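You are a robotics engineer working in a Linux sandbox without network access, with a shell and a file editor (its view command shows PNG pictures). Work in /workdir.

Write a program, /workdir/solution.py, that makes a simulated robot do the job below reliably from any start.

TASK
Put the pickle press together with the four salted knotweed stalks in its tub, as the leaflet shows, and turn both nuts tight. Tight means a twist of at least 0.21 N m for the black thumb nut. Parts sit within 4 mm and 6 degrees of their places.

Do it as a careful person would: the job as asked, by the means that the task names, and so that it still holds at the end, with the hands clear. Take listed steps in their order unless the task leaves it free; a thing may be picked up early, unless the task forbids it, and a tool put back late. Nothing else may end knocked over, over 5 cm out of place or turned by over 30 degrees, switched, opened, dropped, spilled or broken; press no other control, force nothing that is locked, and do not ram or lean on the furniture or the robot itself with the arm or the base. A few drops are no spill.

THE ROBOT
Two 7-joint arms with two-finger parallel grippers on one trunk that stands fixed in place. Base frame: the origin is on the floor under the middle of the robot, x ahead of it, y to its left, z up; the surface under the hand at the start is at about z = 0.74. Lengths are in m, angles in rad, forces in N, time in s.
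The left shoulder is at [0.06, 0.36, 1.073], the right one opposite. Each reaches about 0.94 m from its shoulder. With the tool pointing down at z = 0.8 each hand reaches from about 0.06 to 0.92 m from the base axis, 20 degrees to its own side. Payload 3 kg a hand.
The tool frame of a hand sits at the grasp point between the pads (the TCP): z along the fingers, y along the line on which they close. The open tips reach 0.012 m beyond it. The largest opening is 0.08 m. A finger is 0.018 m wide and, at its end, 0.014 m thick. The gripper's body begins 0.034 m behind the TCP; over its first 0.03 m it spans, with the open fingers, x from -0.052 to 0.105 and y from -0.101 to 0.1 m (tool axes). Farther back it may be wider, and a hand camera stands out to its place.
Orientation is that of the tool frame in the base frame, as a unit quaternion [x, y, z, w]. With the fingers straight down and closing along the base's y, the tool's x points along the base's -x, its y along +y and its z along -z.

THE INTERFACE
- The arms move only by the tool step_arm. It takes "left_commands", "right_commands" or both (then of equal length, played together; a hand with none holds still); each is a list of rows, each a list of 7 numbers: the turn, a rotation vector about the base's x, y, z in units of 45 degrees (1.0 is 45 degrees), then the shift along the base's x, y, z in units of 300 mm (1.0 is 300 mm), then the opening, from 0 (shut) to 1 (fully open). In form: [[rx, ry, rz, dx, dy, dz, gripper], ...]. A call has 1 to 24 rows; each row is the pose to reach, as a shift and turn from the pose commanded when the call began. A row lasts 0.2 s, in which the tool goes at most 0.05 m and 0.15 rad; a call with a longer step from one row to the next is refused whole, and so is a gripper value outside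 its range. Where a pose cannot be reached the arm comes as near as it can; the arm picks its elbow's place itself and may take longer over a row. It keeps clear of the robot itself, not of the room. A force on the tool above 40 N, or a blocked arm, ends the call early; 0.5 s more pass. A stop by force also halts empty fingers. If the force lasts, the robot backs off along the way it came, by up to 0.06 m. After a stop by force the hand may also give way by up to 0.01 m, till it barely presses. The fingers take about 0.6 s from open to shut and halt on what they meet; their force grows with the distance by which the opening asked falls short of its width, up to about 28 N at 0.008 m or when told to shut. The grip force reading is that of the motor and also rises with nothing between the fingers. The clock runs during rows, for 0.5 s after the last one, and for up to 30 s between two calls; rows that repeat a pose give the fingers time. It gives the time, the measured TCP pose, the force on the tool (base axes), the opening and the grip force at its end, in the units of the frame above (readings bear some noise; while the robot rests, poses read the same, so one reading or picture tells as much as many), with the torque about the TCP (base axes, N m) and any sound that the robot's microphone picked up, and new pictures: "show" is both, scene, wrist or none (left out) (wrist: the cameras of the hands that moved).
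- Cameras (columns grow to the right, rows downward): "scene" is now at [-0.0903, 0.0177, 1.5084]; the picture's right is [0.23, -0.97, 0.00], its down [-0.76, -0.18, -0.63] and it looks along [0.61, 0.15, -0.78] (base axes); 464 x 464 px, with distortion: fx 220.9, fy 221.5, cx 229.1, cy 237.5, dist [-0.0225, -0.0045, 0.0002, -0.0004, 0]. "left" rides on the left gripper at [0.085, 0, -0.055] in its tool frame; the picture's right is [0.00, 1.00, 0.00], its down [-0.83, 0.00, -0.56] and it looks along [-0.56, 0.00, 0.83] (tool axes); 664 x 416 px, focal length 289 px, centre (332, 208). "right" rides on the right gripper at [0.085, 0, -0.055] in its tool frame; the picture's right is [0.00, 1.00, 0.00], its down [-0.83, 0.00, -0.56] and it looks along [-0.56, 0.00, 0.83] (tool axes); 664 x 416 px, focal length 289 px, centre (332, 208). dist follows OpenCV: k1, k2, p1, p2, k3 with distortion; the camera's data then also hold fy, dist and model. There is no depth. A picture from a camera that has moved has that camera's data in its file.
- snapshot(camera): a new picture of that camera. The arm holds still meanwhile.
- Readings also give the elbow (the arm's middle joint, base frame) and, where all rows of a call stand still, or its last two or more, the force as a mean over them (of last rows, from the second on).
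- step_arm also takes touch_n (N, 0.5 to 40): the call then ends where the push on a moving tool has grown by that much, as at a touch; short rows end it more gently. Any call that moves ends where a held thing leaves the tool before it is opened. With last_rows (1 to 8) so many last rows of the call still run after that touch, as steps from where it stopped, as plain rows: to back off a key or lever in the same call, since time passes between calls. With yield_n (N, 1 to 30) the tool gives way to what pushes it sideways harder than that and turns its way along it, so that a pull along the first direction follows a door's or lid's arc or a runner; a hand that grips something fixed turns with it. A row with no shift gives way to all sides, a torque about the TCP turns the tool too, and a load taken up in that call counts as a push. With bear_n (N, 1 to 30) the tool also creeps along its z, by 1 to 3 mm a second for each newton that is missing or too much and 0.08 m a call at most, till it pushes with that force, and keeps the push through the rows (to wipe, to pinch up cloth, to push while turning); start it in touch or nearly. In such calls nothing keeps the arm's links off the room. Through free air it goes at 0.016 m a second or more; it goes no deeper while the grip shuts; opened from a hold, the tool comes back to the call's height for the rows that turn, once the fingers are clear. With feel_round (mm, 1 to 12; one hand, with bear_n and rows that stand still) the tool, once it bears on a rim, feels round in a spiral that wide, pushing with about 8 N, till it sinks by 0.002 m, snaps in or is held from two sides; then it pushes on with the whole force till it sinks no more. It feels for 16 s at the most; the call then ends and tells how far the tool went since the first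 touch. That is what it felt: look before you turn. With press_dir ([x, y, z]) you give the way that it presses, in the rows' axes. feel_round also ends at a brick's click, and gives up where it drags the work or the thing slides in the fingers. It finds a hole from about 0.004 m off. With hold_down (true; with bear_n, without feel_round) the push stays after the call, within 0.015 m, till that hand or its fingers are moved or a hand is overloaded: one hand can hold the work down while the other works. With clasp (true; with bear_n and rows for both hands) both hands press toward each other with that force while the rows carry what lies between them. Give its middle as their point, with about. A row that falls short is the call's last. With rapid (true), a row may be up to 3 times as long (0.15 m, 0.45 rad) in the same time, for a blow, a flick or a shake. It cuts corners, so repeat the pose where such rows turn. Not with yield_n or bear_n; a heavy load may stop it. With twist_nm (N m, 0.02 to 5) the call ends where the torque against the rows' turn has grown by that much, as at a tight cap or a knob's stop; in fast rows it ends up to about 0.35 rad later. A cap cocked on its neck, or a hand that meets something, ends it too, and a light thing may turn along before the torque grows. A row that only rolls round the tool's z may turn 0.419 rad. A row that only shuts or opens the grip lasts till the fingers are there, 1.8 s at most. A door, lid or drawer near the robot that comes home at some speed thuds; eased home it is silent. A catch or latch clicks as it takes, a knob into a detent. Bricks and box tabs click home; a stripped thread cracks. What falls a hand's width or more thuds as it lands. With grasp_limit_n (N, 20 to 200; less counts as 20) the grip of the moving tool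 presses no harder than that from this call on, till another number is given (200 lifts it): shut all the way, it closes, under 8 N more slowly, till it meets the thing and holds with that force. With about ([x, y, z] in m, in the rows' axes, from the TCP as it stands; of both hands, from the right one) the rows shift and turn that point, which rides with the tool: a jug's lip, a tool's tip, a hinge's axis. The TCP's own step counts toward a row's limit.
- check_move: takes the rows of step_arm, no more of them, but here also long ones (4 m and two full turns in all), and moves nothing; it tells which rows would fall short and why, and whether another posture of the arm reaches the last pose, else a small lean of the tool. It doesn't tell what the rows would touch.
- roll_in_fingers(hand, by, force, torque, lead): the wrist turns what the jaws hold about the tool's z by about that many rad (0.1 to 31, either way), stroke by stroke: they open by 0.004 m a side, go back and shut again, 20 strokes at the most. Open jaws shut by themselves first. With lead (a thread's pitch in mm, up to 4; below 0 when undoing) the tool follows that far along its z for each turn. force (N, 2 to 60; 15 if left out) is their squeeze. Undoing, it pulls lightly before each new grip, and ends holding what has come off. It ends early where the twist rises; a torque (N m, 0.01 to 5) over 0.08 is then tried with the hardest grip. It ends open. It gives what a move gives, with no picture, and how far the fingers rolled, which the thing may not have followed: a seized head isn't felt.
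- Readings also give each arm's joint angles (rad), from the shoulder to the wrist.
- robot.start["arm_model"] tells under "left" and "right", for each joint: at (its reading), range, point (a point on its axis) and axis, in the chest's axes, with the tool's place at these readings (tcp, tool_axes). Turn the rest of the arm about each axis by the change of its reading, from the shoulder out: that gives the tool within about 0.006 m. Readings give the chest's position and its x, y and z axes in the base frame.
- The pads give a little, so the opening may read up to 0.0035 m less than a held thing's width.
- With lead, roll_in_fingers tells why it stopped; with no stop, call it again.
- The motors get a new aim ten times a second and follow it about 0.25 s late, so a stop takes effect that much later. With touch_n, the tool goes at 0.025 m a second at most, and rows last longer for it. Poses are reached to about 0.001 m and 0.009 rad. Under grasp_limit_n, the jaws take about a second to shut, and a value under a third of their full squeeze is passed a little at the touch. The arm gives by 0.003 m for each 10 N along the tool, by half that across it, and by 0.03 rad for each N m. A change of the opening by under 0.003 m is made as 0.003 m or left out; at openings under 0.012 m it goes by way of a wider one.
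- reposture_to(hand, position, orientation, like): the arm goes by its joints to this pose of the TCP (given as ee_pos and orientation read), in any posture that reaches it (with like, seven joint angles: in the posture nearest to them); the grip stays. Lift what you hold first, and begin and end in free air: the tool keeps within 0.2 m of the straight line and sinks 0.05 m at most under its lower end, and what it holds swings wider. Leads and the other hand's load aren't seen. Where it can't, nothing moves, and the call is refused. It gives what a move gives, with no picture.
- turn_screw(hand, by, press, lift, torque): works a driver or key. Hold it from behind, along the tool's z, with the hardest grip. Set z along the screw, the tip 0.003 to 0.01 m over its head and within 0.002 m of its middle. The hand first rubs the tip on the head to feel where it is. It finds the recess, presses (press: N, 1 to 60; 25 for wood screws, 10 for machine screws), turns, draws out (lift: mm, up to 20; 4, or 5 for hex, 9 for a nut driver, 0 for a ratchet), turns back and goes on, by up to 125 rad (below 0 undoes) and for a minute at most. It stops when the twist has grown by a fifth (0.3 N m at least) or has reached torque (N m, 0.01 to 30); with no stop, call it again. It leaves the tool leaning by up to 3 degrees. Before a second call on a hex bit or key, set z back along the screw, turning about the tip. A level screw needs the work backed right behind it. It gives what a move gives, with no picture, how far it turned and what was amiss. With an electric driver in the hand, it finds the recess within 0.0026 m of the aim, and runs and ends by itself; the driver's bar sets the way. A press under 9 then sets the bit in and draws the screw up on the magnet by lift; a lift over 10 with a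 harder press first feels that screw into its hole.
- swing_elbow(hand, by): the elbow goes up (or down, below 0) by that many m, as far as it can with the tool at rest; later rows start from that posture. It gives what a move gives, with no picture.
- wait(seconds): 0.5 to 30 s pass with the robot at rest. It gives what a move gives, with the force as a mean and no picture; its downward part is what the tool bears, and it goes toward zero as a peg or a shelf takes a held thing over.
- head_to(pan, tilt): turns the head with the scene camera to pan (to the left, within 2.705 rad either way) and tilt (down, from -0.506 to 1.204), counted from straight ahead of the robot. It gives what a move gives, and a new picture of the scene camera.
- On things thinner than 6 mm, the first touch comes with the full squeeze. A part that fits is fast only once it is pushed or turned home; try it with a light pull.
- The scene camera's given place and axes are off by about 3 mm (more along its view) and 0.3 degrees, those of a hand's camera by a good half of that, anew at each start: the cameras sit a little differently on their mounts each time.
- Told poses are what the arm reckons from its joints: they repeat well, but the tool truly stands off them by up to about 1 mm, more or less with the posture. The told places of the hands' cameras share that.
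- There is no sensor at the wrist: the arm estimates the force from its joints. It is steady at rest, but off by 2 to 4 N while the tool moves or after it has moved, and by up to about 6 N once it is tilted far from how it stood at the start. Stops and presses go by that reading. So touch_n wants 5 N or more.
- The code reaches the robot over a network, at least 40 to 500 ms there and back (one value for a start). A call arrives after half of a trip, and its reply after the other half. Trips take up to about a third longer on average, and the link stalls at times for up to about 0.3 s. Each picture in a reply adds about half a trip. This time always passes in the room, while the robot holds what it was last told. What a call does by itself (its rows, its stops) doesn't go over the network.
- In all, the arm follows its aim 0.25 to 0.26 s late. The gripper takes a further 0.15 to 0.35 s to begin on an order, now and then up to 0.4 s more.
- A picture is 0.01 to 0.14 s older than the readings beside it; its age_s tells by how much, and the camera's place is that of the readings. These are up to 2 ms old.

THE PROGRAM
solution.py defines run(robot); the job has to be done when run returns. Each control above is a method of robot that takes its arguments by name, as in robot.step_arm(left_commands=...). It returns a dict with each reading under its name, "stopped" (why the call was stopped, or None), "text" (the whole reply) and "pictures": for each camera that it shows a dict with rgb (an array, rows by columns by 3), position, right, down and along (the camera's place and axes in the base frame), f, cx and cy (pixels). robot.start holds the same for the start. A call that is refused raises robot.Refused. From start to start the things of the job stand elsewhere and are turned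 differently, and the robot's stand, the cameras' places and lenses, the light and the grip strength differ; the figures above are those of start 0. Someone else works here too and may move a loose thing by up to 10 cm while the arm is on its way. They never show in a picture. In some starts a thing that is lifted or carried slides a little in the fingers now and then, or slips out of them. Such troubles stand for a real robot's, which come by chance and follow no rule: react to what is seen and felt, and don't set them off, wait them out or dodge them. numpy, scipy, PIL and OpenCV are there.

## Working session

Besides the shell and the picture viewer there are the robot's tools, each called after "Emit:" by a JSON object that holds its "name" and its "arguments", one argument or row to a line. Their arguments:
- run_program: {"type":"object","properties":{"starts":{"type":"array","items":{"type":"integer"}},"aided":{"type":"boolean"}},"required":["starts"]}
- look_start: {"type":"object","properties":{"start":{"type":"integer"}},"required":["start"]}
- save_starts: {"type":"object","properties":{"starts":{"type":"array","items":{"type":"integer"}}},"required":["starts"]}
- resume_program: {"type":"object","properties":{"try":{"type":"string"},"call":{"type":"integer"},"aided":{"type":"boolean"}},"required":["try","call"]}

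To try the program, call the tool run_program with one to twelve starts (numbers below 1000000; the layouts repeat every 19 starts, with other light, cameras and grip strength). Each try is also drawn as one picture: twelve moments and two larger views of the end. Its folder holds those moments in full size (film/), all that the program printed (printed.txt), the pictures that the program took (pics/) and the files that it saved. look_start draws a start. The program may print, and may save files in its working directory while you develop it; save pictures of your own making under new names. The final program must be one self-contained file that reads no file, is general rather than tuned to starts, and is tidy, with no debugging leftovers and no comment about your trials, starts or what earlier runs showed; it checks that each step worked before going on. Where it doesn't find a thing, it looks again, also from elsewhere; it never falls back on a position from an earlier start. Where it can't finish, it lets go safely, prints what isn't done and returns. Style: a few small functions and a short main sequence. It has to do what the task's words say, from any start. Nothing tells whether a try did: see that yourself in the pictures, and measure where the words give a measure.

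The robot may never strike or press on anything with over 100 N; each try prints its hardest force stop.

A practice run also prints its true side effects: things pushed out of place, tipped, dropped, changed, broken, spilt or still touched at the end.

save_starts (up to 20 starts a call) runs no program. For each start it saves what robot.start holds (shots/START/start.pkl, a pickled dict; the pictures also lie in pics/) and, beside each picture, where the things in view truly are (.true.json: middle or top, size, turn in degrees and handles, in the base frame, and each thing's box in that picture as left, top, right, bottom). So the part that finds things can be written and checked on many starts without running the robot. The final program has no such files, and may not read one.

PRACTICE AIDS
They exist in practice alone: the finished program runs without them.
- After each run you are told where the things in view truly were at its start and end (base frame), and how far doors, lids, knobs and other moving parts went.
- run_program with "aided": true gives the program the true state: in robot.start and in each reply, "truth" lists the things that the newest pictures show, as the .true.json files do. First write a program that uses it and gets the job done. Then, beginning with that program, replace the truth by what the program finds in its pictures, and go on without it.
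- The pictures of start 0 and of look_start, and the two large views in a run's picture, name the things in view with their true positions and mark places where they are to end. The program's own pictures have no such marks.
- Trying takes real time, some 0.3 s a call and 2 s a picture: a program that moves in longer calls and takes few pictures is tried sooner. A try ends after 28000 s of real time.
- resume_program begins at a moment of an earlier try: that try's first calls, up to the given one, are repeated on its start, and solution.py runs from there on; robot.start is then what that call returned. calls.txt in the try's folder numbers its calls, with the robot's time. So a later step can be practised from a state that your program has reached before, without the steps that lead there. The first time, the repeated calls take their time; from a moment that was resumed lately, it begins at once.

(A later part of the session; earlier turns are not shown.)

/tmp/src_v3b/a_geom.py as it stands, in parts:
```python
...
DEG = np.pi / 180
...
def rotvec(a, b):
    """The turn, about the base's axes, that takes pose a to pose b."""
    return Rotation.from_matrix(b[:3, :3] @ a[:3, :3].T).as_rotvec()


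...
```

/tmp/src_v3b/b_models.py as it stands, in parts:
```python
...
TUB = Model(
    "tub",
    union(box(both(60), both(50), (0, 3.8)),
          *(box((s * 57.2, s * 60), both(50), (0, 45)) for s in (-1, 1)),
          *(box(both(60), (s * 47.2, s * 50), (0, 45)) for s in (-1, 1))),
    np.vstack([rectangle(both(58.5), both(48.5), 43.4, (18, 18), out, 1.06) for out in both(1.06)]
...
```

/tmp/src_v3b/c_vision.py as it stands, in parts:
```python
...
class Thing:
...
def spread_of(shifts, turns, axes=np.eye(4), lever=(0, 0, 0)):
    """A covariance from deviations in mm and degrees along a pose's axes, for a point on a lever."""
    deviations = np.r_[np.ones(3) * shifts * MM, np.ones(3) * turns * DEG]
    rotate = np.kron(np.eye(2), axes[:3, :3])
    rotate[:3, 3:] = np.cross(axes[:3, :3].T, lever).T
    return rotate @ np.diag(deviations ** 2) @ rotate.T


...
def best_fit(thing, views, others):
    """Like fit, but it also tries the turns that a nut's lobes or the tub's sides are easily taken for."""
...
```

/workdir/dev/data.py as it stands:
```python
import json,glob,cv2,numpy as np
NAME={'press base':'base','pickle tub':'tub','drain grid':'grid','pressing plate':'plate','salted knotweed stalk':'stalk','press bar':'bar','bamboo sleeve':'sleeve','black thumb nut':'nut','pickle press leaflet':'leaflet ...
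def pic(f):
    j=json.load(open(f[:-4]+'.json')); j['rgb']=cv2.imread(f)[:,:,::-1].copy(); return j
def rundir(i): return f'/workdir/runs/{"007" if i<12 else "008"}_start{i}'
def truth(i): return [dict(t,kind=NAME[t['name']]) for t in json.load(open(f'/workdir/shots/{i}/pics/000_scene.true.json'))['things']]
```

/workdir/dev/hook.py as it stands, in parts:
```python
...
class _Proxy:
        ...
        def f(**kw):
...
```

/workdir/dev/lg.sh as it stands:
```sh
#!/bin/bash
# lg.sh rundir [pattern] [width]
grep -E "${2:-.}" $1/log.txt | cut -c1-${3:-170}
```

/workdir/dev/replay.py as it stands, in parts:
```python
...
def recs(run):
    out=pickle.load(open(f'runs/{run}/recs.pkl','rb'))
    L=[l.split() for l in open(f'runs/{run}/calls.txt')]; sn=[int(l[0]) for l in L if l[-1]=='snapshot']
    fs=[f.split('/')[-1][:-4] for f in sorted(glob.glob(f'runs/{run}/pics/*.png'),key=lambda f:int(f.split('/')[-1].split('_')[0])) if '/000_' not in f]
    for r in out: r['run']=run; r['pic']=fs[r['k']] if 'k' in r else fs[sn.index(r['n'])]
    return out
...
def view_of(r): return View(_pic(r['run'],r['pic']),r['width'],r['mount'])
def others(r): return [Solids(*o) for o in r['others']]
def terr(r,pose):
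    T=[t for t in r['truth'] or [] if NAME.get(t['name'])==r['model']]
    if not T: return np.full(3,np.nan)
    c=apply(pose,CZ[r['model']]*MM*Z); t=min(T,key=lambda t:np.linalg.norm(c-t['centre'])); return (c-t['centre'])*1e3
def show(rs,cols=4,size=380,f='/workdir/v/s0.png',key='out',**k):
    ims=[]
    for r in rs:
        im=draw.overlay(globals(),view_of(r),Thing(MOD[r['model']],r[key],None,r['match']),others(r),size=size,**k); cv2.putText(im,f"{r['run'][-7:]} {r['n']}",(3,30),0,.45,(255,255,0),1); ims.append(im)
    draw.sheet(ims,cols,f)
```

Emit:
{"name": "run_program", "arguments": {
  "starts": [32,37,38,29,40,41],
  "aided": true
}}

```text
start 32: the program ran to its end; ended at 661 s after 506 calls; force stops 0; side effects: none; picture: runs/024_start32/film.png
truly, at the start (base frame, m): press base middle [0.391, -0.057, 0.798], turned -95.0 degrees; pickle tub middle [0.607, 0.34, 0.762], turned 118.0 degrees; drain grid middle [0.303, 0.345, 0.758], turned -66.0 degrees; pressing plate middle [0.298, 0.181, 0.767], turned -167.0 degrees; salted knotweed stalk middle [0.398, 0.16, 0.757], turned -90.0 degrees; salted knotweed stalk middle [0.426, 0.16, 0.757], turned -90.0 degrees; salted knotweed stalk middle [0.454, 0.16, 0.757], turned -90.0 degrees; salted knotweed stalk middle [0.552, 0.181, 0.748], turned -109.0 degrees; press bar middle [0.385, -0.295, 0.757], turned 0.0 degrees; bamboo sleeve middle [0.497, -0.112, 0.771], turned -61.0 degrees; bamboo sleeve middle [0.42, -0.23, 0.78], turned -90.0 degrees; black thumb nut middle [0.354, -0.211, 0.757], turned 135.0 degrees; black thumb nut middle [0.265, -0.135, 0.748], turned -173.0 degrees; pickle press leaflet middle [0.718, -0.075, 0.873], turned -97.0 degrees; fittings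 board middle [0.385, -0.26, 0.753], turned -90.0 degrees; pickling board middle [0.385, 0.235, 0.749], turned -90.0 degrees
truly, at the end (base frame, m): press base middle [0.393, -0.06, 0.798], turned -97.0 degrees; pickle tub middle [0.393, -0.06, 0.782], turned 82.0 degrees; drain grid middle [0.392, -0.06, 0.773], turned 82.0 degrees; pressing plate middle [0.393, -0.061, 0.803], turned -97.0 degrees; salted knotweed stalk middle [0.387, -0.099, 0.776], turned -8.0 degrees; press bar middle [0.393, -0.06, 0.829], turned 82.0 degrees; bamboo sleeve middle [0.381, -0.142, 0.791], turned -74.0 degrees; bamboo sleeve middle [0.404, 0.021, 0.791], turned -99.0 degrees; black thumb nut middle [0.382, -0.143, 0.846], turned 78.0 degrees; black thumb nut middle [0.404, 0.022, 0.846], turned 142.0 degrees; fittings board middle [0.385, -0.26, 0.753], turned -90.0 degrees
The press is put together and both nuts are tight.

start 37: the program ran to its end; ended at 527 s after 442 calls; force stops 0; side effects: none; picture: runs/024_start37/film.png
truly, at the start (base frame, m): press base middle [0.535, -0.055, 0.798], turned -92.0 degrees; pickle tub middle [0.691, 0.316, 0.769], turned 155.0 degrees; drain grid middle [0.475, 0.398, 0.757], turned 172.0 degrees; pressing plate middle [0.454, 0.175, 0.767], turned 12.0 degrees; salted knotweed stalk middle [0.549, 0.164, 0.757], turned -91.0 degrees; salted knotweed stalk middle [0.577, 0.164, 0.757], turned -91.0 degrees; salted knotweed stalk middle [0.717, 0.169, 0.749], turned -75.0 degrees; salted knotweed stalk middle [0.688, 0.122, 0.749], turned -91.0 degrees; press bar middle [0.541, -0.286, 0.757], turned 3.0 degrees; bamboo sleeve middle [0.651, -0.118, 0.771], turned -68.0 degrees; bamboo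 sleeve middle [0.573, -0.219, 0.78], turned -87.0 degrees; black thumb nut middle [0.494, -0.22, 0.757], turned 78.0 degrees; black thumb nut middle [0.422, -0.019, 0.748], turned 155.0 degrees; pickling board middle [0.537, 0.239, 0.749], turned -91.0 degrees; fittings board middle [0.539, -0.251, 0.753], turned -87.0 degrees
truly, at the end (base frame, m): press base middle [0.534, -0.054, 0.798], turned -93.0 degrees; pickle tub middle [0.535, -0.054, 0.786], turned 87.0 degrees; drain grid middle [0.605, 0.305, 0.758], turned -90.0 degrees; pressing plate middle [0.454, 0.175, 0.767], turned 12.0 degrees; salted knotweed stalk middle [0.549, 0.164, 0.757], turned -91.0 degrees; salted knotweed stalk middle [0.577, 0.164, 0.757], turned -91.0 degrees; salted knotweed stalk middle [0.717, 0.169, 0.749], turned -75.0 degrees; salted knotweed stalk middle [0.688, 0.122, 0.749], turned -91.0 degrees; press bar middle [0.541, -0.286, 0.757], turned 3.0 degrees; bamboo sleeve middle [0.651, -0.118, 0.771], turned -68.0 degrees; bamboo sleeve middle [0.573, -0.219, 0.78], turned -87.0 degrees; black thumb nut middle [0.494, -0.22, 0.757], turned 78.0 degrees; black thumb nut middle [0.422, -0.019, 0.748], turned 155.0 degrees; fittings board middle [0.539, -0.251, 0.753], turned -87.0 degrees
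Taking stock again: the grid is not where it was.
Taking stock again: the grid does not go into its place.
Taking stock again: the grid does not go into its place.
Taking stock again: the grid does not go into its place.
Taking stock again: the grid does not go into its place.
Taking stock again: the grid does not go into its place.
Not done: fitting the grid, fitting the stalk, fitting the plate, fitting the sleeve, fitting the bar, fitting the nut, tightening the nuts.

start 38: the program ran to its end; ended at 397 s after 176 calls; force stops 0; side effects: none; picture: runs/024_start38/film.png
truly, at the start (base frame, m): press base middle [0.461, -0.003, 0.798], turned -5.0 degrees; pickle tub middle [0.489, 0.353, 0.771], turned -88.0 degrees; drain grid middle [0.359, 0.35, 0.758], turned -88.0 degrees; pressing plate middle [0.346, 0.18, 0.767], turned 163.0 degrees; salted knotweed stalk middle [0.442, 0.202, 0.757], turned -88.0 degrees; salted knotweed stalk middle [0.47, 0.203, 0.757], turned -88.0 degrees; salted knotweed stalk middle [0.537, 0.135, 0.757], turned -147.0 degrees; salted knotweed stalk middle [0.6, 0.258, 0.748], turned 93.0 degrees; press bar middle [0.465, -0.259, 0.757], turned -5.0 degrees; bamboo sleeve middle [0.511, -0.113, 0.75], turned 10.0 degrees; bamboo sleeve middle [0.456, -0.171, 0.78], turned -70.0 degrees; black thumb nut middle [0.405, -0.18, 0.757], turned 90.0 degrees; black thumb nut middle [0.291, -0.042, 0.748], turned -18.0 degrees; pickle press leaflet middle [0.721, -0.014, 0.873], turned -86.0 degrees; pickling board middle [0.427, 0.277, 0.749], turned -88.0 degrees; fittings board middle [0.435, -0.21, 0.753], turned -90.0 degrees
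truly, at the end (base frame, m): press base middle [0.463, -0.002, 0.798], turned -4.0 degrees; pickle tub middle [0.462, -0.003, 0.782], turned -5.0 degrees; drain grid middle [0.497, 0.124, 0.793], turned 81.0 degrees; pressing plate middle [0.346, 0.18, 0.767], turned 163.0 degrees; salted knotweed stalk middle [0.442, 0.202, 0.757], turned -88.0 degrees; salted knotweed stalk middle [0.471, 0.203, 0.757], turned -88.0 degrees; salted knotweed stalk middle [0.58, 0.135, 0.748], turned -132.0 degrees; salted knotweed stalk middle [0.6, 0.258, 0.748], turned 93.0 degrees; press bar middle [0.465, -0.259, 0.757], turned -5.0 degrees; bamboo sleeve middle [0.511, -0.113, 0.75], turned 10.0 degrees; bamboo sleeve middle [0.456, -0.171, 0.78], turned -70.0 degrees; black thumb nut middle [0.405, -0.18, 0.757], turned 90.0 degrees; black thumb nut middle [0.291, -0.042, 0.748], turned -18.0 degrees; fittings board middle [0.435, -0.21, 0.753], turned -90.0 degrees; pickling board middle [0.427, 0.277, 0.749], turned -88.0 degrees
Taking stock again: the grid slipped out of the fingers.
Taking stock again: no grid can be taken.
Taking stock again: no grid can be taken.
Taking stock again: no grid can be taken.
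Taking stock again: no grid can be taken.
Taking stock again: no grid can be taken.
Not done: fitting the grid, fitting the stalk, fitting the plate, fitting the sleeve, fitting the bar, fitting the nut, tightening the nuts.

start 29: the program ran to its end; ended at 836 s after 611 calls; force stops 0; side effects: none; picture: runs/024_start29/film.png
truly, at the start (base frame, m): press base middle [0.363, -0.098, 0.798], turned -170.0 degrees; pickle tub middle [0.537, 0.242, 0.768], turned -172.0 degrees; drain grid middle [0.336, 0.379, 0.756], turned 165.0 degrees; pressing plate middle [0.29, 0.164, 0.767], turned 119.0 degrees; salted knotweed stalk middle [0.491, -0.208, 0.748], turned -1.0 degrees; salted knotweed stalk middle [0.414, 0.128, 0.757], turned -91.0 degrees; salted knotweed stalk middle [0.548, 0.031, 0.748], turned -75.0 degrees; salted knotweed stalk middle [0.373, 0.003, 0.748], turned 144.0 degrees; press bar middle [0.389, -0.341, 0.757], turned -4.0 degrees; bamboo sleeve middle [0.553, -0.359, 0.75], turned -92.0 degrees; bamboo sleeve middle [0.428, -0.278, 0.78], turned -94.0 degrees; black thumb nut middle [0.363, -0.274, 0.757], turned 86.0 degrees; black thumb nut middle [0.314, -0.286, 0.757], turned 106.0 degrees; pickle press leaflet middle [0.713, -0.101, 0.873], turned -94.0 degrees; fittings board middle [0.391, -0.306, 0.753], turned -94.0 degrees; pickling board middle [0.373, 0.203, 0.749], turned -91.0 degrees
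truly, at the end (base frame, m): press base middle [0.364, -0.101, 0.798], turned -173.0 degrees; pickle tub middle [0.364, -0.102, 0.782], turned -173.0 degrees; drain grid middle [0.364, -0.102, 0.773], turned 6.0 degrees; pressing plate middle [0.364, -0.103, 0.803], turned 7.0 degrees; salted knotweed stalk middle [0.375, -0.1, 0.776], turned -84.0 degrees; salted knotweed stalk middle [0.324, -0.106, 0.776], turned 96.0 degrees; salted knotweed stalk middle [0.402, -0.098, 0.776], turned -84.0 degrees; salted knotweed stalk middle [0.351, -0.103, 0.776], turned 96.0 degrees; press bar middle [0.363, -0.101, 0.829], turned -174.0 degrees; bamboo sleeve middle [0.281, -0.11, 0.791], turned 89.0 degrees; bamboo sleeve middle [0.447, -0.092, 0.791], turned -91.0 degrees; black thumb nut middle [0.281, -0.11, 0.846], turned 61.0 degrees; black thumb nut middle [0.446, -0.091, 0.846], turned 66.0 degrees; fittings board middle [0.391, -0.306, 0.753], turned -94.0 degrees
Taking stock again: the grid slipped out of the fingers.
Taking stock again: the left arm does not get where it should.
The press is put together and both nuts are tight.

start 40: the program ran to its end; ended at 771 s after 545 calls; force stops 1, the hardest at 40 N; side effects: none; picture: runs/024_start40/film.png
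truly, at the start (base frame, m): press base middle [0.401, 0.011, 0.798], turned -84.0 degrees; pickle tub middle [0.441, 0.382, 0.771], turned -91.0 degrees; drain grid middle [0.298, 0.423, 0.758], turned 51.0 degrees; pressing plate middle [0.306, 0.252, 0.767], turned 83.0 degrees; salted knotweed stalk middle [0.52, 0.023, 0.748], turned 108.0 degrees; salted knotweed stalk middle [0.53, 0.161, 0.748], turned 93.0 degrees; salted knotweed stalk middle [0.444, 0.232, 0.757], turned -91.0 degrees; salted knotweed stalk middle [0.555, 0.288, 0.748], turned -89.0 degrees; press bar middle [0.399, -0.251, 0.757], turned 6.0 degrees; bamboo sleeve middle [0.386, -0.342, 0.771], turned -164.0 degrees; bamboo sleeve middle [0.405, -0.196, 0.78], turned -141.0 degrees; black thumb nut middle [0.344, -0.183, 0.757], turned -61.0 degrees; black thumb nut middle [0.253, -0.169, 0.752], turned 155.0 degrees; pickle press leaflet middle [0.693, -0.003, 0.873], turned -81.0 degrees; fittings board middle [0.396, -0.216, 0.753], turned -84.0 degrees; pickling board middle [0.375, 0.308, 0.749], turned -91.0 degrees
truly, at the end (base frame, m): press base middle [0.393, 0.01, 0.798], turned -89.0 degrees; pickle tub middle [0.393, 0.01, 0.782], turned -89.0 degrees; drain grid middle [0.394, 0.01, 0.773], turned -89.0 degrees; pressing plate middle [0.392, 0.011, 0.803], turned 92.0 degrees; press bar middle [0.393, 0.01, 0.829], turned 91.0 degrees; bamboo sleeve middle [0.395, -0.073, 0.791], turned -165.0 degrees; bamboo sleeve middle [0.391, 0.093, 0.791], turned -141.0 degrees; black thumb nut middle [0.395, -0.073, 0.846], turned -160.0 degrees; black thumb nut middle [0.392, 0.093, 0.846], turned 144.0 degrees; fittings board middle [0.396, -0.216, 0.753], turned -84.0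 degrees; pickling board middle [0.375, 0.308, 0.749], turned -91.0 degrees
The press is put together and both nuts are tight.

start 41: the program ran to its end; ended at 659 s after 500 calls; force stops 0; side effects: none; picture: runs/024_start41/film.png
truly, at the start (base frame, m): press base middle [0.416, -0.008, 0.798], turned -94.0 degrees; pickle tub middle [0.449, 0.36, 0.771], turned -90.0 degrees; drain grid middle [0.295, 0.364, 0.758], turned -177.0 degrees; pressing plate middle [0.301, 0.193, 0.767], turned -44.0 degrees; salted knotweed stalk middle [0.549, 0.385, 0.748], turned -88.0 degrees; salted knotweed stalk middle [0.426, 0.21, 0.757], turned -90.0 degrees; salted knotweed stalk middle [0.537, 0.022, 0.748], turned 70.0 degrees; salted knotweed stalk middle [0.574, 0.228, 0.748], turned 140.0 degrees; press bar middle [0.379, -0.251, 0.757], turned 2.0 degrees; bamboo sleeve middle [0.541, -0.193, 0.771], turned -130.0 degrees; bamboo sleeve middle [0.412, -0.185, 0.78], turned -88.0 degrees; black thumb nut middle [0.358, -0.179, 0.757], turned 176.0 degrees; black thumb nut middle [0.253, -0.099, 0.748], turned 78.0 degrees; pickle press leaflet middle [0.698, -0.049, 0.873], turned -82.0 degrees; fittings board middle [0.378, -0.216, 0.753], turned -88.0 degrees; pickling board middle [0.385, 0.285, 0.749], turned -90.0 degrees
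truly, at the end (base frame, m): press base middle [0.416, -0.008, 0.798], turned -94.0 degrees; pickle tub middle [0.417, -0.007, 0.782], turned -94.0 degrees; drain grid middle [0.419, -0.007, 0.773], turned 86.0 degrees; pressing plate middle [0.416, -0.008, 0.803], turned -94.0 degrees; press bar middle [0.416, -0.008, 0.829], turned 86.0 degrees; bamboo sleeve middle [0.422, 0.075, 0.791], turned -106.0 degrees; bamboo sleeve middle [0.41, -0.09, 0.791], turned -91.0 degrees; black thumb nut middle [0.411, -0.091, 0.846], turned 145.0 degrees; black thumb nut middle [0.422, 0.075, 0.846], turned 84.0 degrees; fittings board middle [0.378, -0.216, 0.753], turned -88.0 degrees; pickling board middle [0.385, 0.285, 0.749], turned -90.0 degrees
The press is put together and both nuts are tight.
```

```bash
cd /workdir && dev/lg.sh runs/024_start37 . 200 | awk -F'[][ ]' '$2<75' | grep -v 'refit base' | head -40; echo; dev/lg.sh runs/024_start38 . 200 | awk -F'[][ ]' '$2<90' | grep -v 'refit base' | head -40;  dev/lg.sh runs/024_start29 . 200 | awk -F'[][ ]' '$2>30 && $2<90' | grep -v 'refit base' | head -20
```

```text
[12 11s] identify True lea0.79 pic0.63 fit0.94 pla0.84 bar0.84 gri0.90 tub0.76 sta0.87 sta0.88 sta0.81 sta0.78 nut0.89 nut0.83 sle0.89 sle0.85 seated 0 | 
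[15 23s] PICK tub left at [0.691 0.317 0.746] g[5] cost 0.7 lean 5,0
[18 27s]  refit tub m0.75/0.78 d[-1.3 -0.8  0.2] r[-0.4  0.1 -0.6] err[ 0.5 -0.4 -0.5] yaw155
[23 33s]  picked True 0.0029
[26 38s]  refit tub held m0.52/0.66 d[-0.1  0.4 -0.1] r[-0.1  0.2  0. ] err[-0.4 -1.  -1.3] yaw88
[26 38s]  refit press m0.65/0.65 d[-0.3 -0.7  0. ] r[-0.   0.  -0.1] err[-0.4 -0.1  0. ] yaw-92
[28 40s]  refit tub held m0.57/0.71 d[-0.2 -0.1  0.1] r[-0.5  0.4 -0.1] err[-0.3 -0.9 -1.2] yaw88
[28 40s]  refit press m0.73/0.73 d[-0.2  0.  -0. ] r[-0.  -0.1  0. ] err[-0.7 -0.1 -0. ] yaw-92
[32 44s]   step {'touch_n': 8} stopped in row 1 (left hand): the force on the tool changed by as much as was asked; the c  T -0.06 F [0.6, -1.3, -1.4] w 0.0029 q7 -0.607 z 0.7999
[33 45s]   step {'touch_n': 8} stopped in row 1 (left hand): the force on the tool changed by as much as was asked; the c  T -0.02 F [0.3, -0.7, -0.8] w 0.0029 q7 -0.614 z 0.7992
[34 46s]   step {'touch_n': 8} stopped in row 1 (left hand): the force on the tool changed by as much as was asked; the c  T -0.01 F [-1.5, 0.2, -0.6] w 0.0029 q7 -0.614 z 0.7991
[36 48s]  lead_in True d[-1.  -0.4  0.4] r[-0.4 -0.7 -0.1]
[36 48s]  insert True d[-0.5 -0.7  1. ] r[-0.4 -0.7 -0.1]
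[40 53s]  refit press m0.71/0.70 d[-0.5  0.7 -0.1] r[ 0.1  0.1 -0. ] err[-0.1 -0.5 -0.1] yaw-92
[40 53s]  refit tub m0.66/0.74 d[ 0.4 -1.4  1.1] r[-1.5  0.2 -0.1] err[ 0.2 -0.3 -2.8] yaw88
[41 53s] PICK grid left at [0.475 0.396 0.748] g[0] cost 1.7 lean 9,0
[44 59s]  refit grid m0.10/0.13 d[-2.5 -1.5  0. ] r[0.  0.1 2.6] err[-10.9 -69.5   8.1] yaw-179
[44 59s] TROUBLE the grid is not where it was
[57 77s] identify True lea0.80 pic0.68 fit0.95 pla0.84 bar0.84 gri0.95 sta0.87 sta0.87 sta0.82 sta0.72 nut0.89 nut0.85 sle0.87 sle0.87 seated 1 | tuberr[ 0.1  1.1 -4.2] yaw88
[60 86s] PICK grid left at [0.484 0.464 0.74 ] g[0] cost 1.7 lean 0,0
[63 92s]  refit grid m0.92 d[-0.4  0.5 -0.1] r[-0.1 -0.   0. ] err[ 0.3 -0.5  0.4] yaw-179
[68 98s]  picked True 0.0061
[71 103s]  refit grid held m0.69/0.73 d[-0.5 -0.  -0.2] r[ 0.  -0.4  0.1] err[-0.9 -0.4 -0.3] yaw-92
[71 103s]  refit press m0.76/0.75 d[-0.4 -0.4 -0. ] r[-0.  -0.1  0. ] err[-0.4 -0.1 -0. ] yaw-92
[73 105s]  refit grid held m0.73/0.73 d[-0.1 -0.   0. ] r[-0.1 -0.1  0. ] err[-1.2 -0.4 -0.9] yaw-92
[73 105s]  refit press m0.65/0.63 d[-0.3 -0.2 -0.2] r[0.  0.  0.1] err[-0.5 -0.5 -0.2] yaw-92

[12 13s] identify True lea0.79 pic0.77 fit0.78 pla0.85 bar0.90 gri0.89 tub0.85 sta0.95 sta0.89 sta0.84 sta0.85 nut0.88 nut0.78 sle0.90 sle0.75 seated 0 | 
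[15 25s] PICK tub left at [0.488 0.353 0.749] g[0] cost 0.2 lean 0,0
[18 30s]  refit tub m0.82 d[-0.3  0.5 -0. ] r[-0.4 -0.4 -0. ] err[-1.4  0.   0.7] yaw-88
[23 38s]  picked True 0.0027
[26 42s]  refit tub held m0.70/0.77 d[-0.3  0.1 -0.4] r[ 0.1 -0.   0. ] err[-0.8 -0.4  0.3] yaw-5
[26 42s]  refit press m0.67/0.70 d[-0.5  1.7 -0. ] r[-0.   0.1  0. ] err[-0.  -0.9 -0. ] yaw-5
[28 44s]  refit tub held m0.79/0.57 d[-0.1  0.  -0.4] r[ 0.   0.1 -0. ] err[-0.7 -0.2 -0.1] yaw-5
[28 44s]  refit press m0.64/0.63 d[ 0.1  0.6 -0. ] r[ 0.  -0.1  0.1] err[-0.1 -0.1 -0. ] yaw-5
[35 53s]   step {'touch_n': 8} stopped in row 1 (left hand): the force on the tool changed by as much as was asked; the c  T 0.04 F [1.7, 1.1, -0.3] w 0.0027 q7 0.695 z 0.7973
[35 53s]  lead_in True d[ 0.  -0.3  0.8] r[0.1 0.3 0.2]
[35 53s]  insert True d[ 0.  -0.3  0.7] r[0.1 0.3 0.2]
[39 57s]  refit press m0.66/0.66 d[ 0.4  0.6 -0. ] r[ 0.  -0.   0.3] err[-0.6 -0.4 -0. ] yaw-4
[39 57s]  refit tub m0.79/0.83 d[-0.2 -0.7 -0.5] r[-0.5 -0.8 -0.2] err[ 0.1  0.  -0.3] yaw-4
[40 57s] PICK grid left at [0.359 0.348 0.749] g[0] cost 1.5 lean 0,0
[43 61s]  refit grid m0.90 d[-0.7  1.7 -0.2] r[0.1 0.1 0.2] err[-1.2 -0.1  0.4] yaw-88
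[48 69s]  picked True 0.006
[50 73s]   step {} stopped in row 11 (left hand): the held thing left the tool; the commanded pose is now the  T -0.01 F [0.1, 2.3, -1.4] w 0.0 q7 -0.599 z 0.8997
[50 73s] TROUBLE the grid slipped out of the fingers
[64 92s] identify False lea0.79 pic0.74 fit0.78 pla0.83 bar0.90 sta0.95 sta0.87 sta0.85 sta0.84 nut0.88 nut0.77 sle0.91 sle0.71 seated 1 | plateerr[-0.7 -3.9 -0.4] yaw163
[70 106s] identify False lea0.79 pic0.74 fit0.72 pla0.82 bar0.83 sta0.95 sta0.87 sta0.82 sta0.85 nut0.84 nut0.72 sle0.90 sle0.76 seated 1 | 
[76 124s] identify False lea0.80 pic0.75 fit0.71 pla0.78 bar0.86 sta0.91 sta0.81 sta0.84 sta0.80 nut0.83 nut0.72 sle0.88 sle0.78 seated 1 | 
[76 124s] TROUBLE no grid can be taken
[88 154s] identify False lea0.81 pic0.74 fit0.77 pla0.82 bar0.90 sta0.94 sta0.87 sta0.85 sta0.81 nut0.89 nut0.78 sle0.89 sle0.71 seated 1 | plateerr[-0.7 -3.5 -0.5] yaw163 sleeveerr[-0.4 -3.2  1.5] ya
[34 50s] PICK tub left at [0.536 0.241 0.746] g[0] cost 0.7 lean 4,0
[37 56s]  refit tub m0.81 d[-0.9  0.2  0.2] r[-0.2  0.1 -0.1] err[ 0.1 -0.5  0.2] yaw-172
[42 62s]  picked True 0.0028
[45 66s]  refit tub held m0.65/0.73 d[ 0.7  0.5 -0.3] r[ 0.5 -0.4  0.2] err[-0.6 -0.9 -0.2] yaw-170
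[45 66s]  refit press m0.71/0.73 d[-1.3 -0.8 -0.1] r[-0.1  0.  -0.1] err[ 0.1 -0.3 -0.1] yaw-170
[47 67s]  refit tub held m0.72/0.79 d[ 0.  -0.2  0.1] r[-0.3 -0.1 -0.2] err[-0.3 -0.8  0.3] yaw-171
[47 67s]  refit press m0.68/0.68 d[-0.   0.1 -0.1] r[-0.1 -0.   0. ] err[-0.1 -0.3 -0.1] yaw-170
[51 72s]   step {'touch_n': 8} stopped in row 1 (left hand): the force on the tool changed by as much as was asked; the c  T -0.01 F [-0.9, -0.9, -2.1] w 0.0028 q7 1.133 z 0.802
[52 73s]   step {'touch_n': 8} stopped in row 1 (left hand): the force on the tool changed by as much as was asked; the c  T 0.08 F [2.4, 1.5, -1.1] w 0.0028 q7 1.22 z 0.7998
[55 76s]   step {'touch_n': 8} stopped in row 1 (left hand): the force on the tool changed by as much as was asked; the c  T 0.04 F [-0.1, -0.3, 1.8] w 0.0028 q7 1.265 z 0.7985
[55 76s]  lead_in True d[-0.3 -0.4  1.9] r[ 0.3 -0.3  0.1]
[55 76s]  insert True d[-0.  -0.2  1.8] r[ 0.3 -0.3  0.1]
[59 79s]  refit press m0.79/0.78 d[-0.1 -0.1 -0.1] r[ 0.1 -0.   0.1] err[-0.2 -0.5 -0.1] yaw-170
[59 79s]  refit tub m0.83 d[-0.2  0.4 -0.3] r[ 0.8 -0.8  0. ] err[ 0.4 -0.3 -0.1] yaw-170
[60 79s] PICK grid left at [0.337 0.376 0.746] g[2] cost 3.2 lean 18,12
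[63 84s]  refit grid m0.92 d[-0.8  0.6 -0.2] r[0.1 0.3 0. ] err[ 0.2 -1.1 -0.9] yaw165
[68 90s]  picked True 0.0062
[70 93s]   step {} stopped in row 4 (left hand): the held thing left the tool; the commanded pose is now the  {'heard': 'thud'} T 0.2 F [-0.6, 0.9, 0.7] w 0.0 q7 0.665 z 0.9022
[70 93s] TROUBLE the grid slipped out of the fingers
[84 112s] identify True lea0.75 pic0.82 fit0.92 pla0.93 bar0.90 gri0.97 sta0.95 sta0.85 sta0.84 sta0.79 nut0.90 nut0.88 sle0.93 sle0.90 seated 1 | 
```

View /workdir/runs/024_start38/film.png

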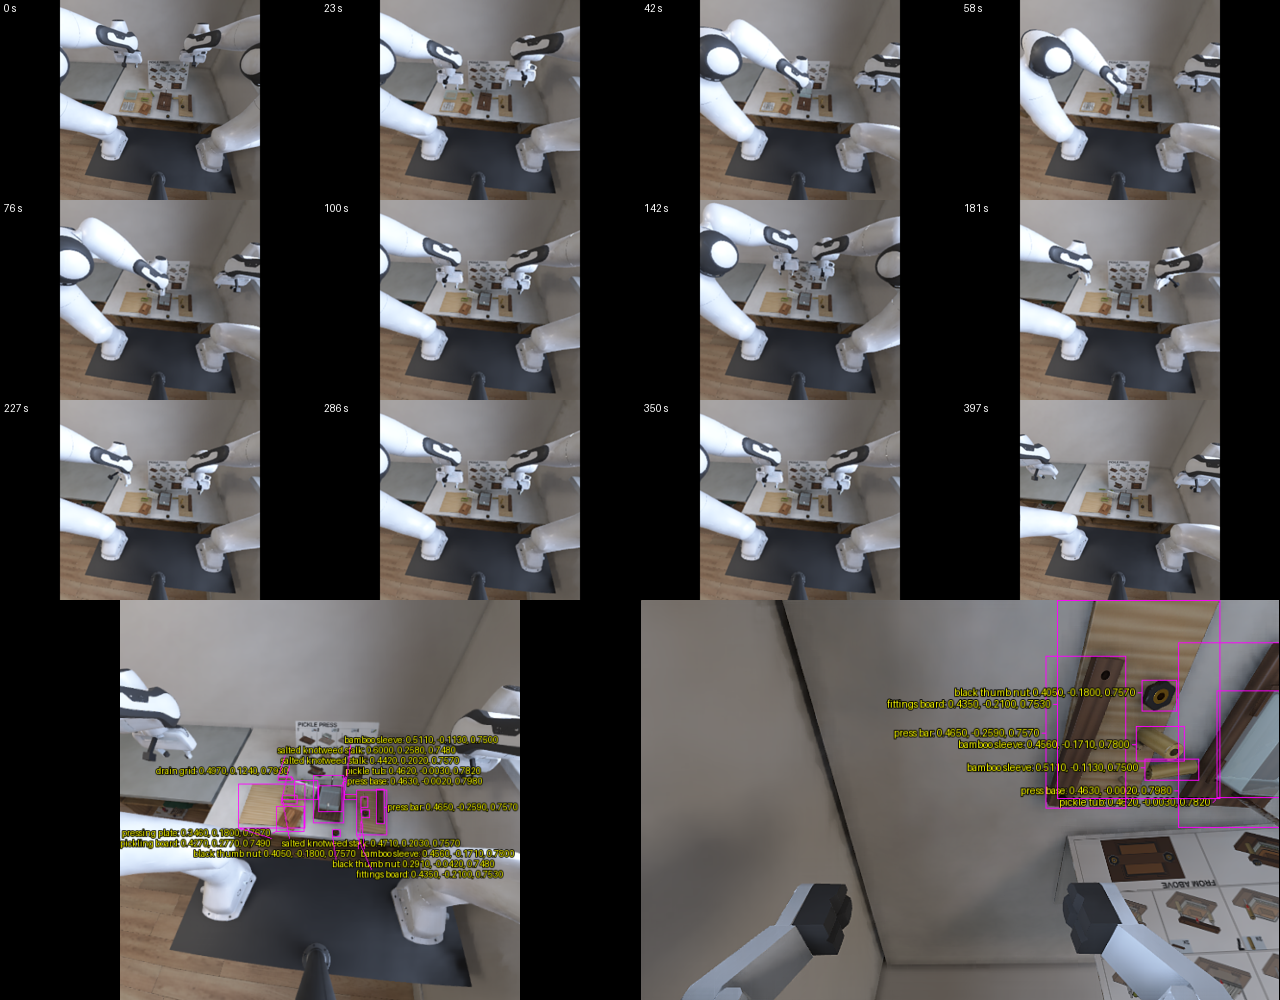

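```bash
cd /workdir && ls -d runs/*/ | wc -l; for d in runs/*/; do if [ -f $d/log.txt ]; then n=$(grep -c "picked True" $d/log.txt); s=$(grep -h "slipped out\|left the tool" $d/log.txt | cut -c1-110 | tr '\n' '|'); echo "$d $n $s"; fi; done | awk '{t+=$2; if(NF>2)print} END{print t" picks"}'; ls runs/024_start38/pics | head -20
```

```text
72
runs/019_start19/ 14 [156 177s]   step {} stopped in row 1 (left hand): the held thing left the tool; the commanded pose is now the|[156 177s] TROUBLE the plate slipped out of the fingers|
runs/019_start32/ 13 [691 851s]   step {'bear_n': 20} stopped in row 1 (right hand): the held thing left the tool; the commanded po|
runs/021_start39/ 15 [206 228s]   step {} stopped in row 3 (right hand): the held thing left the tool; the commanded pose is now th|[206 228s] TROUBLE the sleeve slipped out of the fingers|
runs/024_start29/ 16 [70 93s]   step {} stopped in row 4 (left hand): the held thing left the tool; the commanded pose is now the  |[70 93s] TROUBLE the grid slipped out of the fingers|
runs/024_start38/ 2 [50 73s]   step {} stopped in row 11 (left hand): the held thing left the tool; the commanded pose is now the |[50 73s] TROUBLE the grid slipped out of the fingers|
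435 picks
000_left.json
000_left.png
000_right.json
000_right.png
000_scene.json
000_scene.png
003_left.json
003_left.png
007_right.json
007_right.png
010_left.json
010_left.png
014_right.json
014_right.png
022_left.json
022_left.png
032_left.json
032_left.png
034_left.json
034_left.png
```

```bash
cd /workdir && ls runs/024_start38/pics/*.png | sed -n 12,24p | xargs -n1 basename | tr '\n' ' '; python3 - <<'E'
import cv2,glob,numpy as np
fs=sorted(glob.glob('runs/024_start38/pics/*.png'))
fs=[f for f in fs if 60<int(f.split('/')[-1][:3])<100][:4]
print(fs)
ims=[cv2.imread(f) for f in fs]
cv2.imwrite('v/s0.png',np.vstack([np.hstack(ims[:2]),np.hstack(ims[2:4])]))
E
sed -n 148,158p runs/019_start19/calls.txt | head -3; dev/lg.sh runs/019_start19 . 200 | awk -F'[][ ]' '$2>145 && $2<175' | head -12; dev/lg.sh runs/021_start39 . 200 | awk -F'[][ ]' '$2>195 && $2<230' | head
```

```text
052_left.png 067_left.png 071_right.png 074_left.png 078_right.png 082_left.png 086_right.png 090_left.png 094_right.png 098_left.png 101_right.png 105_left.png 108_right.png ['runs/024_start38/pics/067_left.png', 'runs/024_start38/pics/071_right.png', 'runs/024_start38/pics/074_left.png', 'runs/024_start38/pics/078_right.png']
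148 168.0 s step_arm
149 168.1 s snapshot
150 169.1 s step_arm
[146 165s] PICK plate left at [0.345 0.178 0.749] g[0] cost 0.1 lean 1,0
[149 168s]  refit plate m0.90 d[0.9 1.3 0.3] r[-1.   0.2  0.1] err[ 0.2 -0.2 -0.2] yaw163
[154 175s]  picked True 0.0235
[156 177s]   step {} stopped in row 1 (left hand): the held thing left the tool; the commanded pose is now the  {'heard': 'thud'} T 0.05 F [-0.1, 0.1, 0.9] w 0.0 q7 0.34 z 0.9114
[156 177s] TROUBLE the plate slipped out of the fingers
[169 191s] identify True lea0.78 pic0.80 fit0.78 pla0.88 bar0.91 nut0.89 nut0.82 sle0.88 sle0.77 seated 6 | 
[172 198s] PICK plate left at [0.329 0.176 0.749] g[0] cost 0.1 lean 0,0
[197 217s] PICK sleeve right at [ 0.431 -0.242  0.779] g[0] cost 1.4 lean 0,0
[200 221s]  refit sleeve m0.91 d[-0.3  0.2  0.1] r[ 0.  -0.   0.3] err[ 0.5 -0.2 -0.8] yaw-118
[205 227s]  picked True 0.0188
[206 228s]   step {} stopped in row 3 (right hand): the held thing left the tool; the commanded pose is now the  T -0.28 F [0.1, 1.2, 0.7] w 0.0 q7 0.243 z 0.9423
[206 228s] TROUBLE the sleeve slipped out of the fingers
[219 244s] identify True lea0.84 pic0.77 fit0.97 bar0.87 nut0.92 nut0.90 sle0.89 seated 8 | stalkerr[-3.3 -2.4  0. ] yaw-109
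[222 256s] PICK sleeve right at [ 0.464 -0.253  0.759] g[7] cost 2.0 lean 0,0
[225 262s]  refit sleeve m0.87 d[ 0.2 -0.  -0.1] r[-0.1 -0.3 -0.1] err[ 1.1 -0.5  0.2] yaw-113
```

View /workdir/v/s0.png

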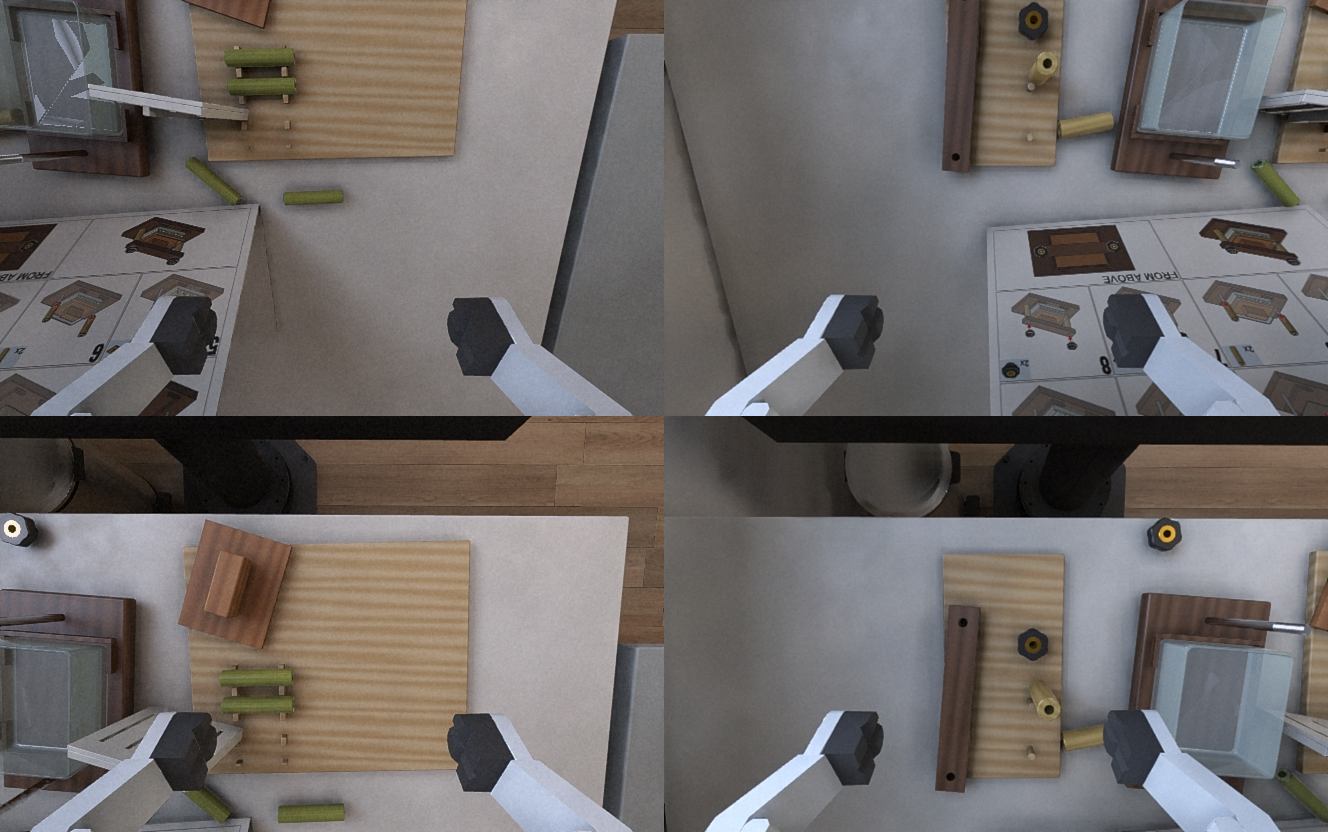

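```bash
cd /workdir && python3 dev/final.py runs/024_start{32,29,40,41}; grep -h elbow runs/024_*/log.txt | cut -c1-120 | head -20; cat > /tmp/a.py <<'E'
exec(open('dev/replay.py').read())
np.set_printoptions(suppress=True,linewidth=200)
R=[r for r in recs('024_start37') if r['model']=='tub']
for r in R: print(r['n'],[t for t in r['truth'] if 'tub' in t['name']])
r=R[-1]; v=view_of(r)
w=best_fit(Thing(TUB,r['pose'],spread_of(4,5)),[v],others(r)); print(w.match,terr(r,w.pose),rotvec(r['pose'],w.pose)/DEG)
r2=dict(r,out=w.pose,match=w.match)
show([R[1],R[2],r,r2],cols=2,size=600)
E
python3 /tmp/a.py
```

```text
024_start32 tub  0.0, 0.0 grid  0.1,-1.0 plate  0.3, 0.0 stalks  1.1,-0.6 | -0.7,-0.7 | -0.8,-0.5 |  0.4,-1.2  max 1.3
024_start29 tub  0.2, 1.7 grid  0.1, 1.0 plate -0.4, 2.1 stalks  0.3, 2.2 |  1.3, 0.6 | -0.4, 1.0 |  0.8, 1.0  max 2.2
024_start40 tub -0.0,-0.7 grid  0.0, 0.3 plate -1.1,-1.6 stalks -0.0,-0.5 | -1.0,-0.3 | -1.0,-0.0 |  0.0,-0.1  max 1.9
024_start41 tub -1.1, 0.9 grid -1.2, 2.9 plate  0.0,-0.7 stalks -0.9, 1.6 | -0.2, 2.1 | -0.8, 2.2 | -0.0, 1.7  max 3.2
[270 355s]   elbow right [0.199, -0.4881, 1.3388] tool [0.3717, -0.4573, 0.7546]
[302 397s]   elbow right [0.1181, -0.5189, 1.352] tool [0.2804, -0.1117, 0.9458]
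[355 465s]   elbow right [0.09, -0.5439, 1.3409] tool [0.2795, -0.1118, 1.0498]
[264 312s]   elbow right [0.095, -0.4929, 1.3689] tool [0.3536, -0.2116, 0.9028]
[381 484s]   elbow right [-0.0391, -0.533, 1.3321] tool [0.4108, -0.3817, 1.0503]
18 [{'name': 'pickle tub', 'centre': [0.691, 0.316, 0.769], 'size': [0.12, 0.1, 0.045], 'yaw': 155.0, 'tilt': 5, 'foot_top_z': [0.74, 0.798]}]
26 [{'name': 'pickle tub', 'centre': [0.535, -0.054, 0.905], 'size': [0.12, 0.1, 0.045], 'yaw': 88.0, 'tilt': 0, 'foot_top_z': [0.882, 0.928]}]
28 [{'name': 'pickle tub', 'centre': [0.535, -0.054, 0.8], 'size': [0.12, 0.1, 0.045], 'yaw': 88.0, 'tilt': 0, 'foot_top_z': [0.778, 0.823]}]
40 [{'name': 'pickle tub', 'centre': [0.534, -0.055, 0.786], 'size': [0.12, 0.1, 0.045], 'yaw': 88.0, 'tilt': 4, 'foot_top_z': [0.76, 0.812]}]
0.7448525836993973 [-0.86019328 -0.36645666 -0.31421918] [-0.19866411 -3.17244195  0.23914457]
```

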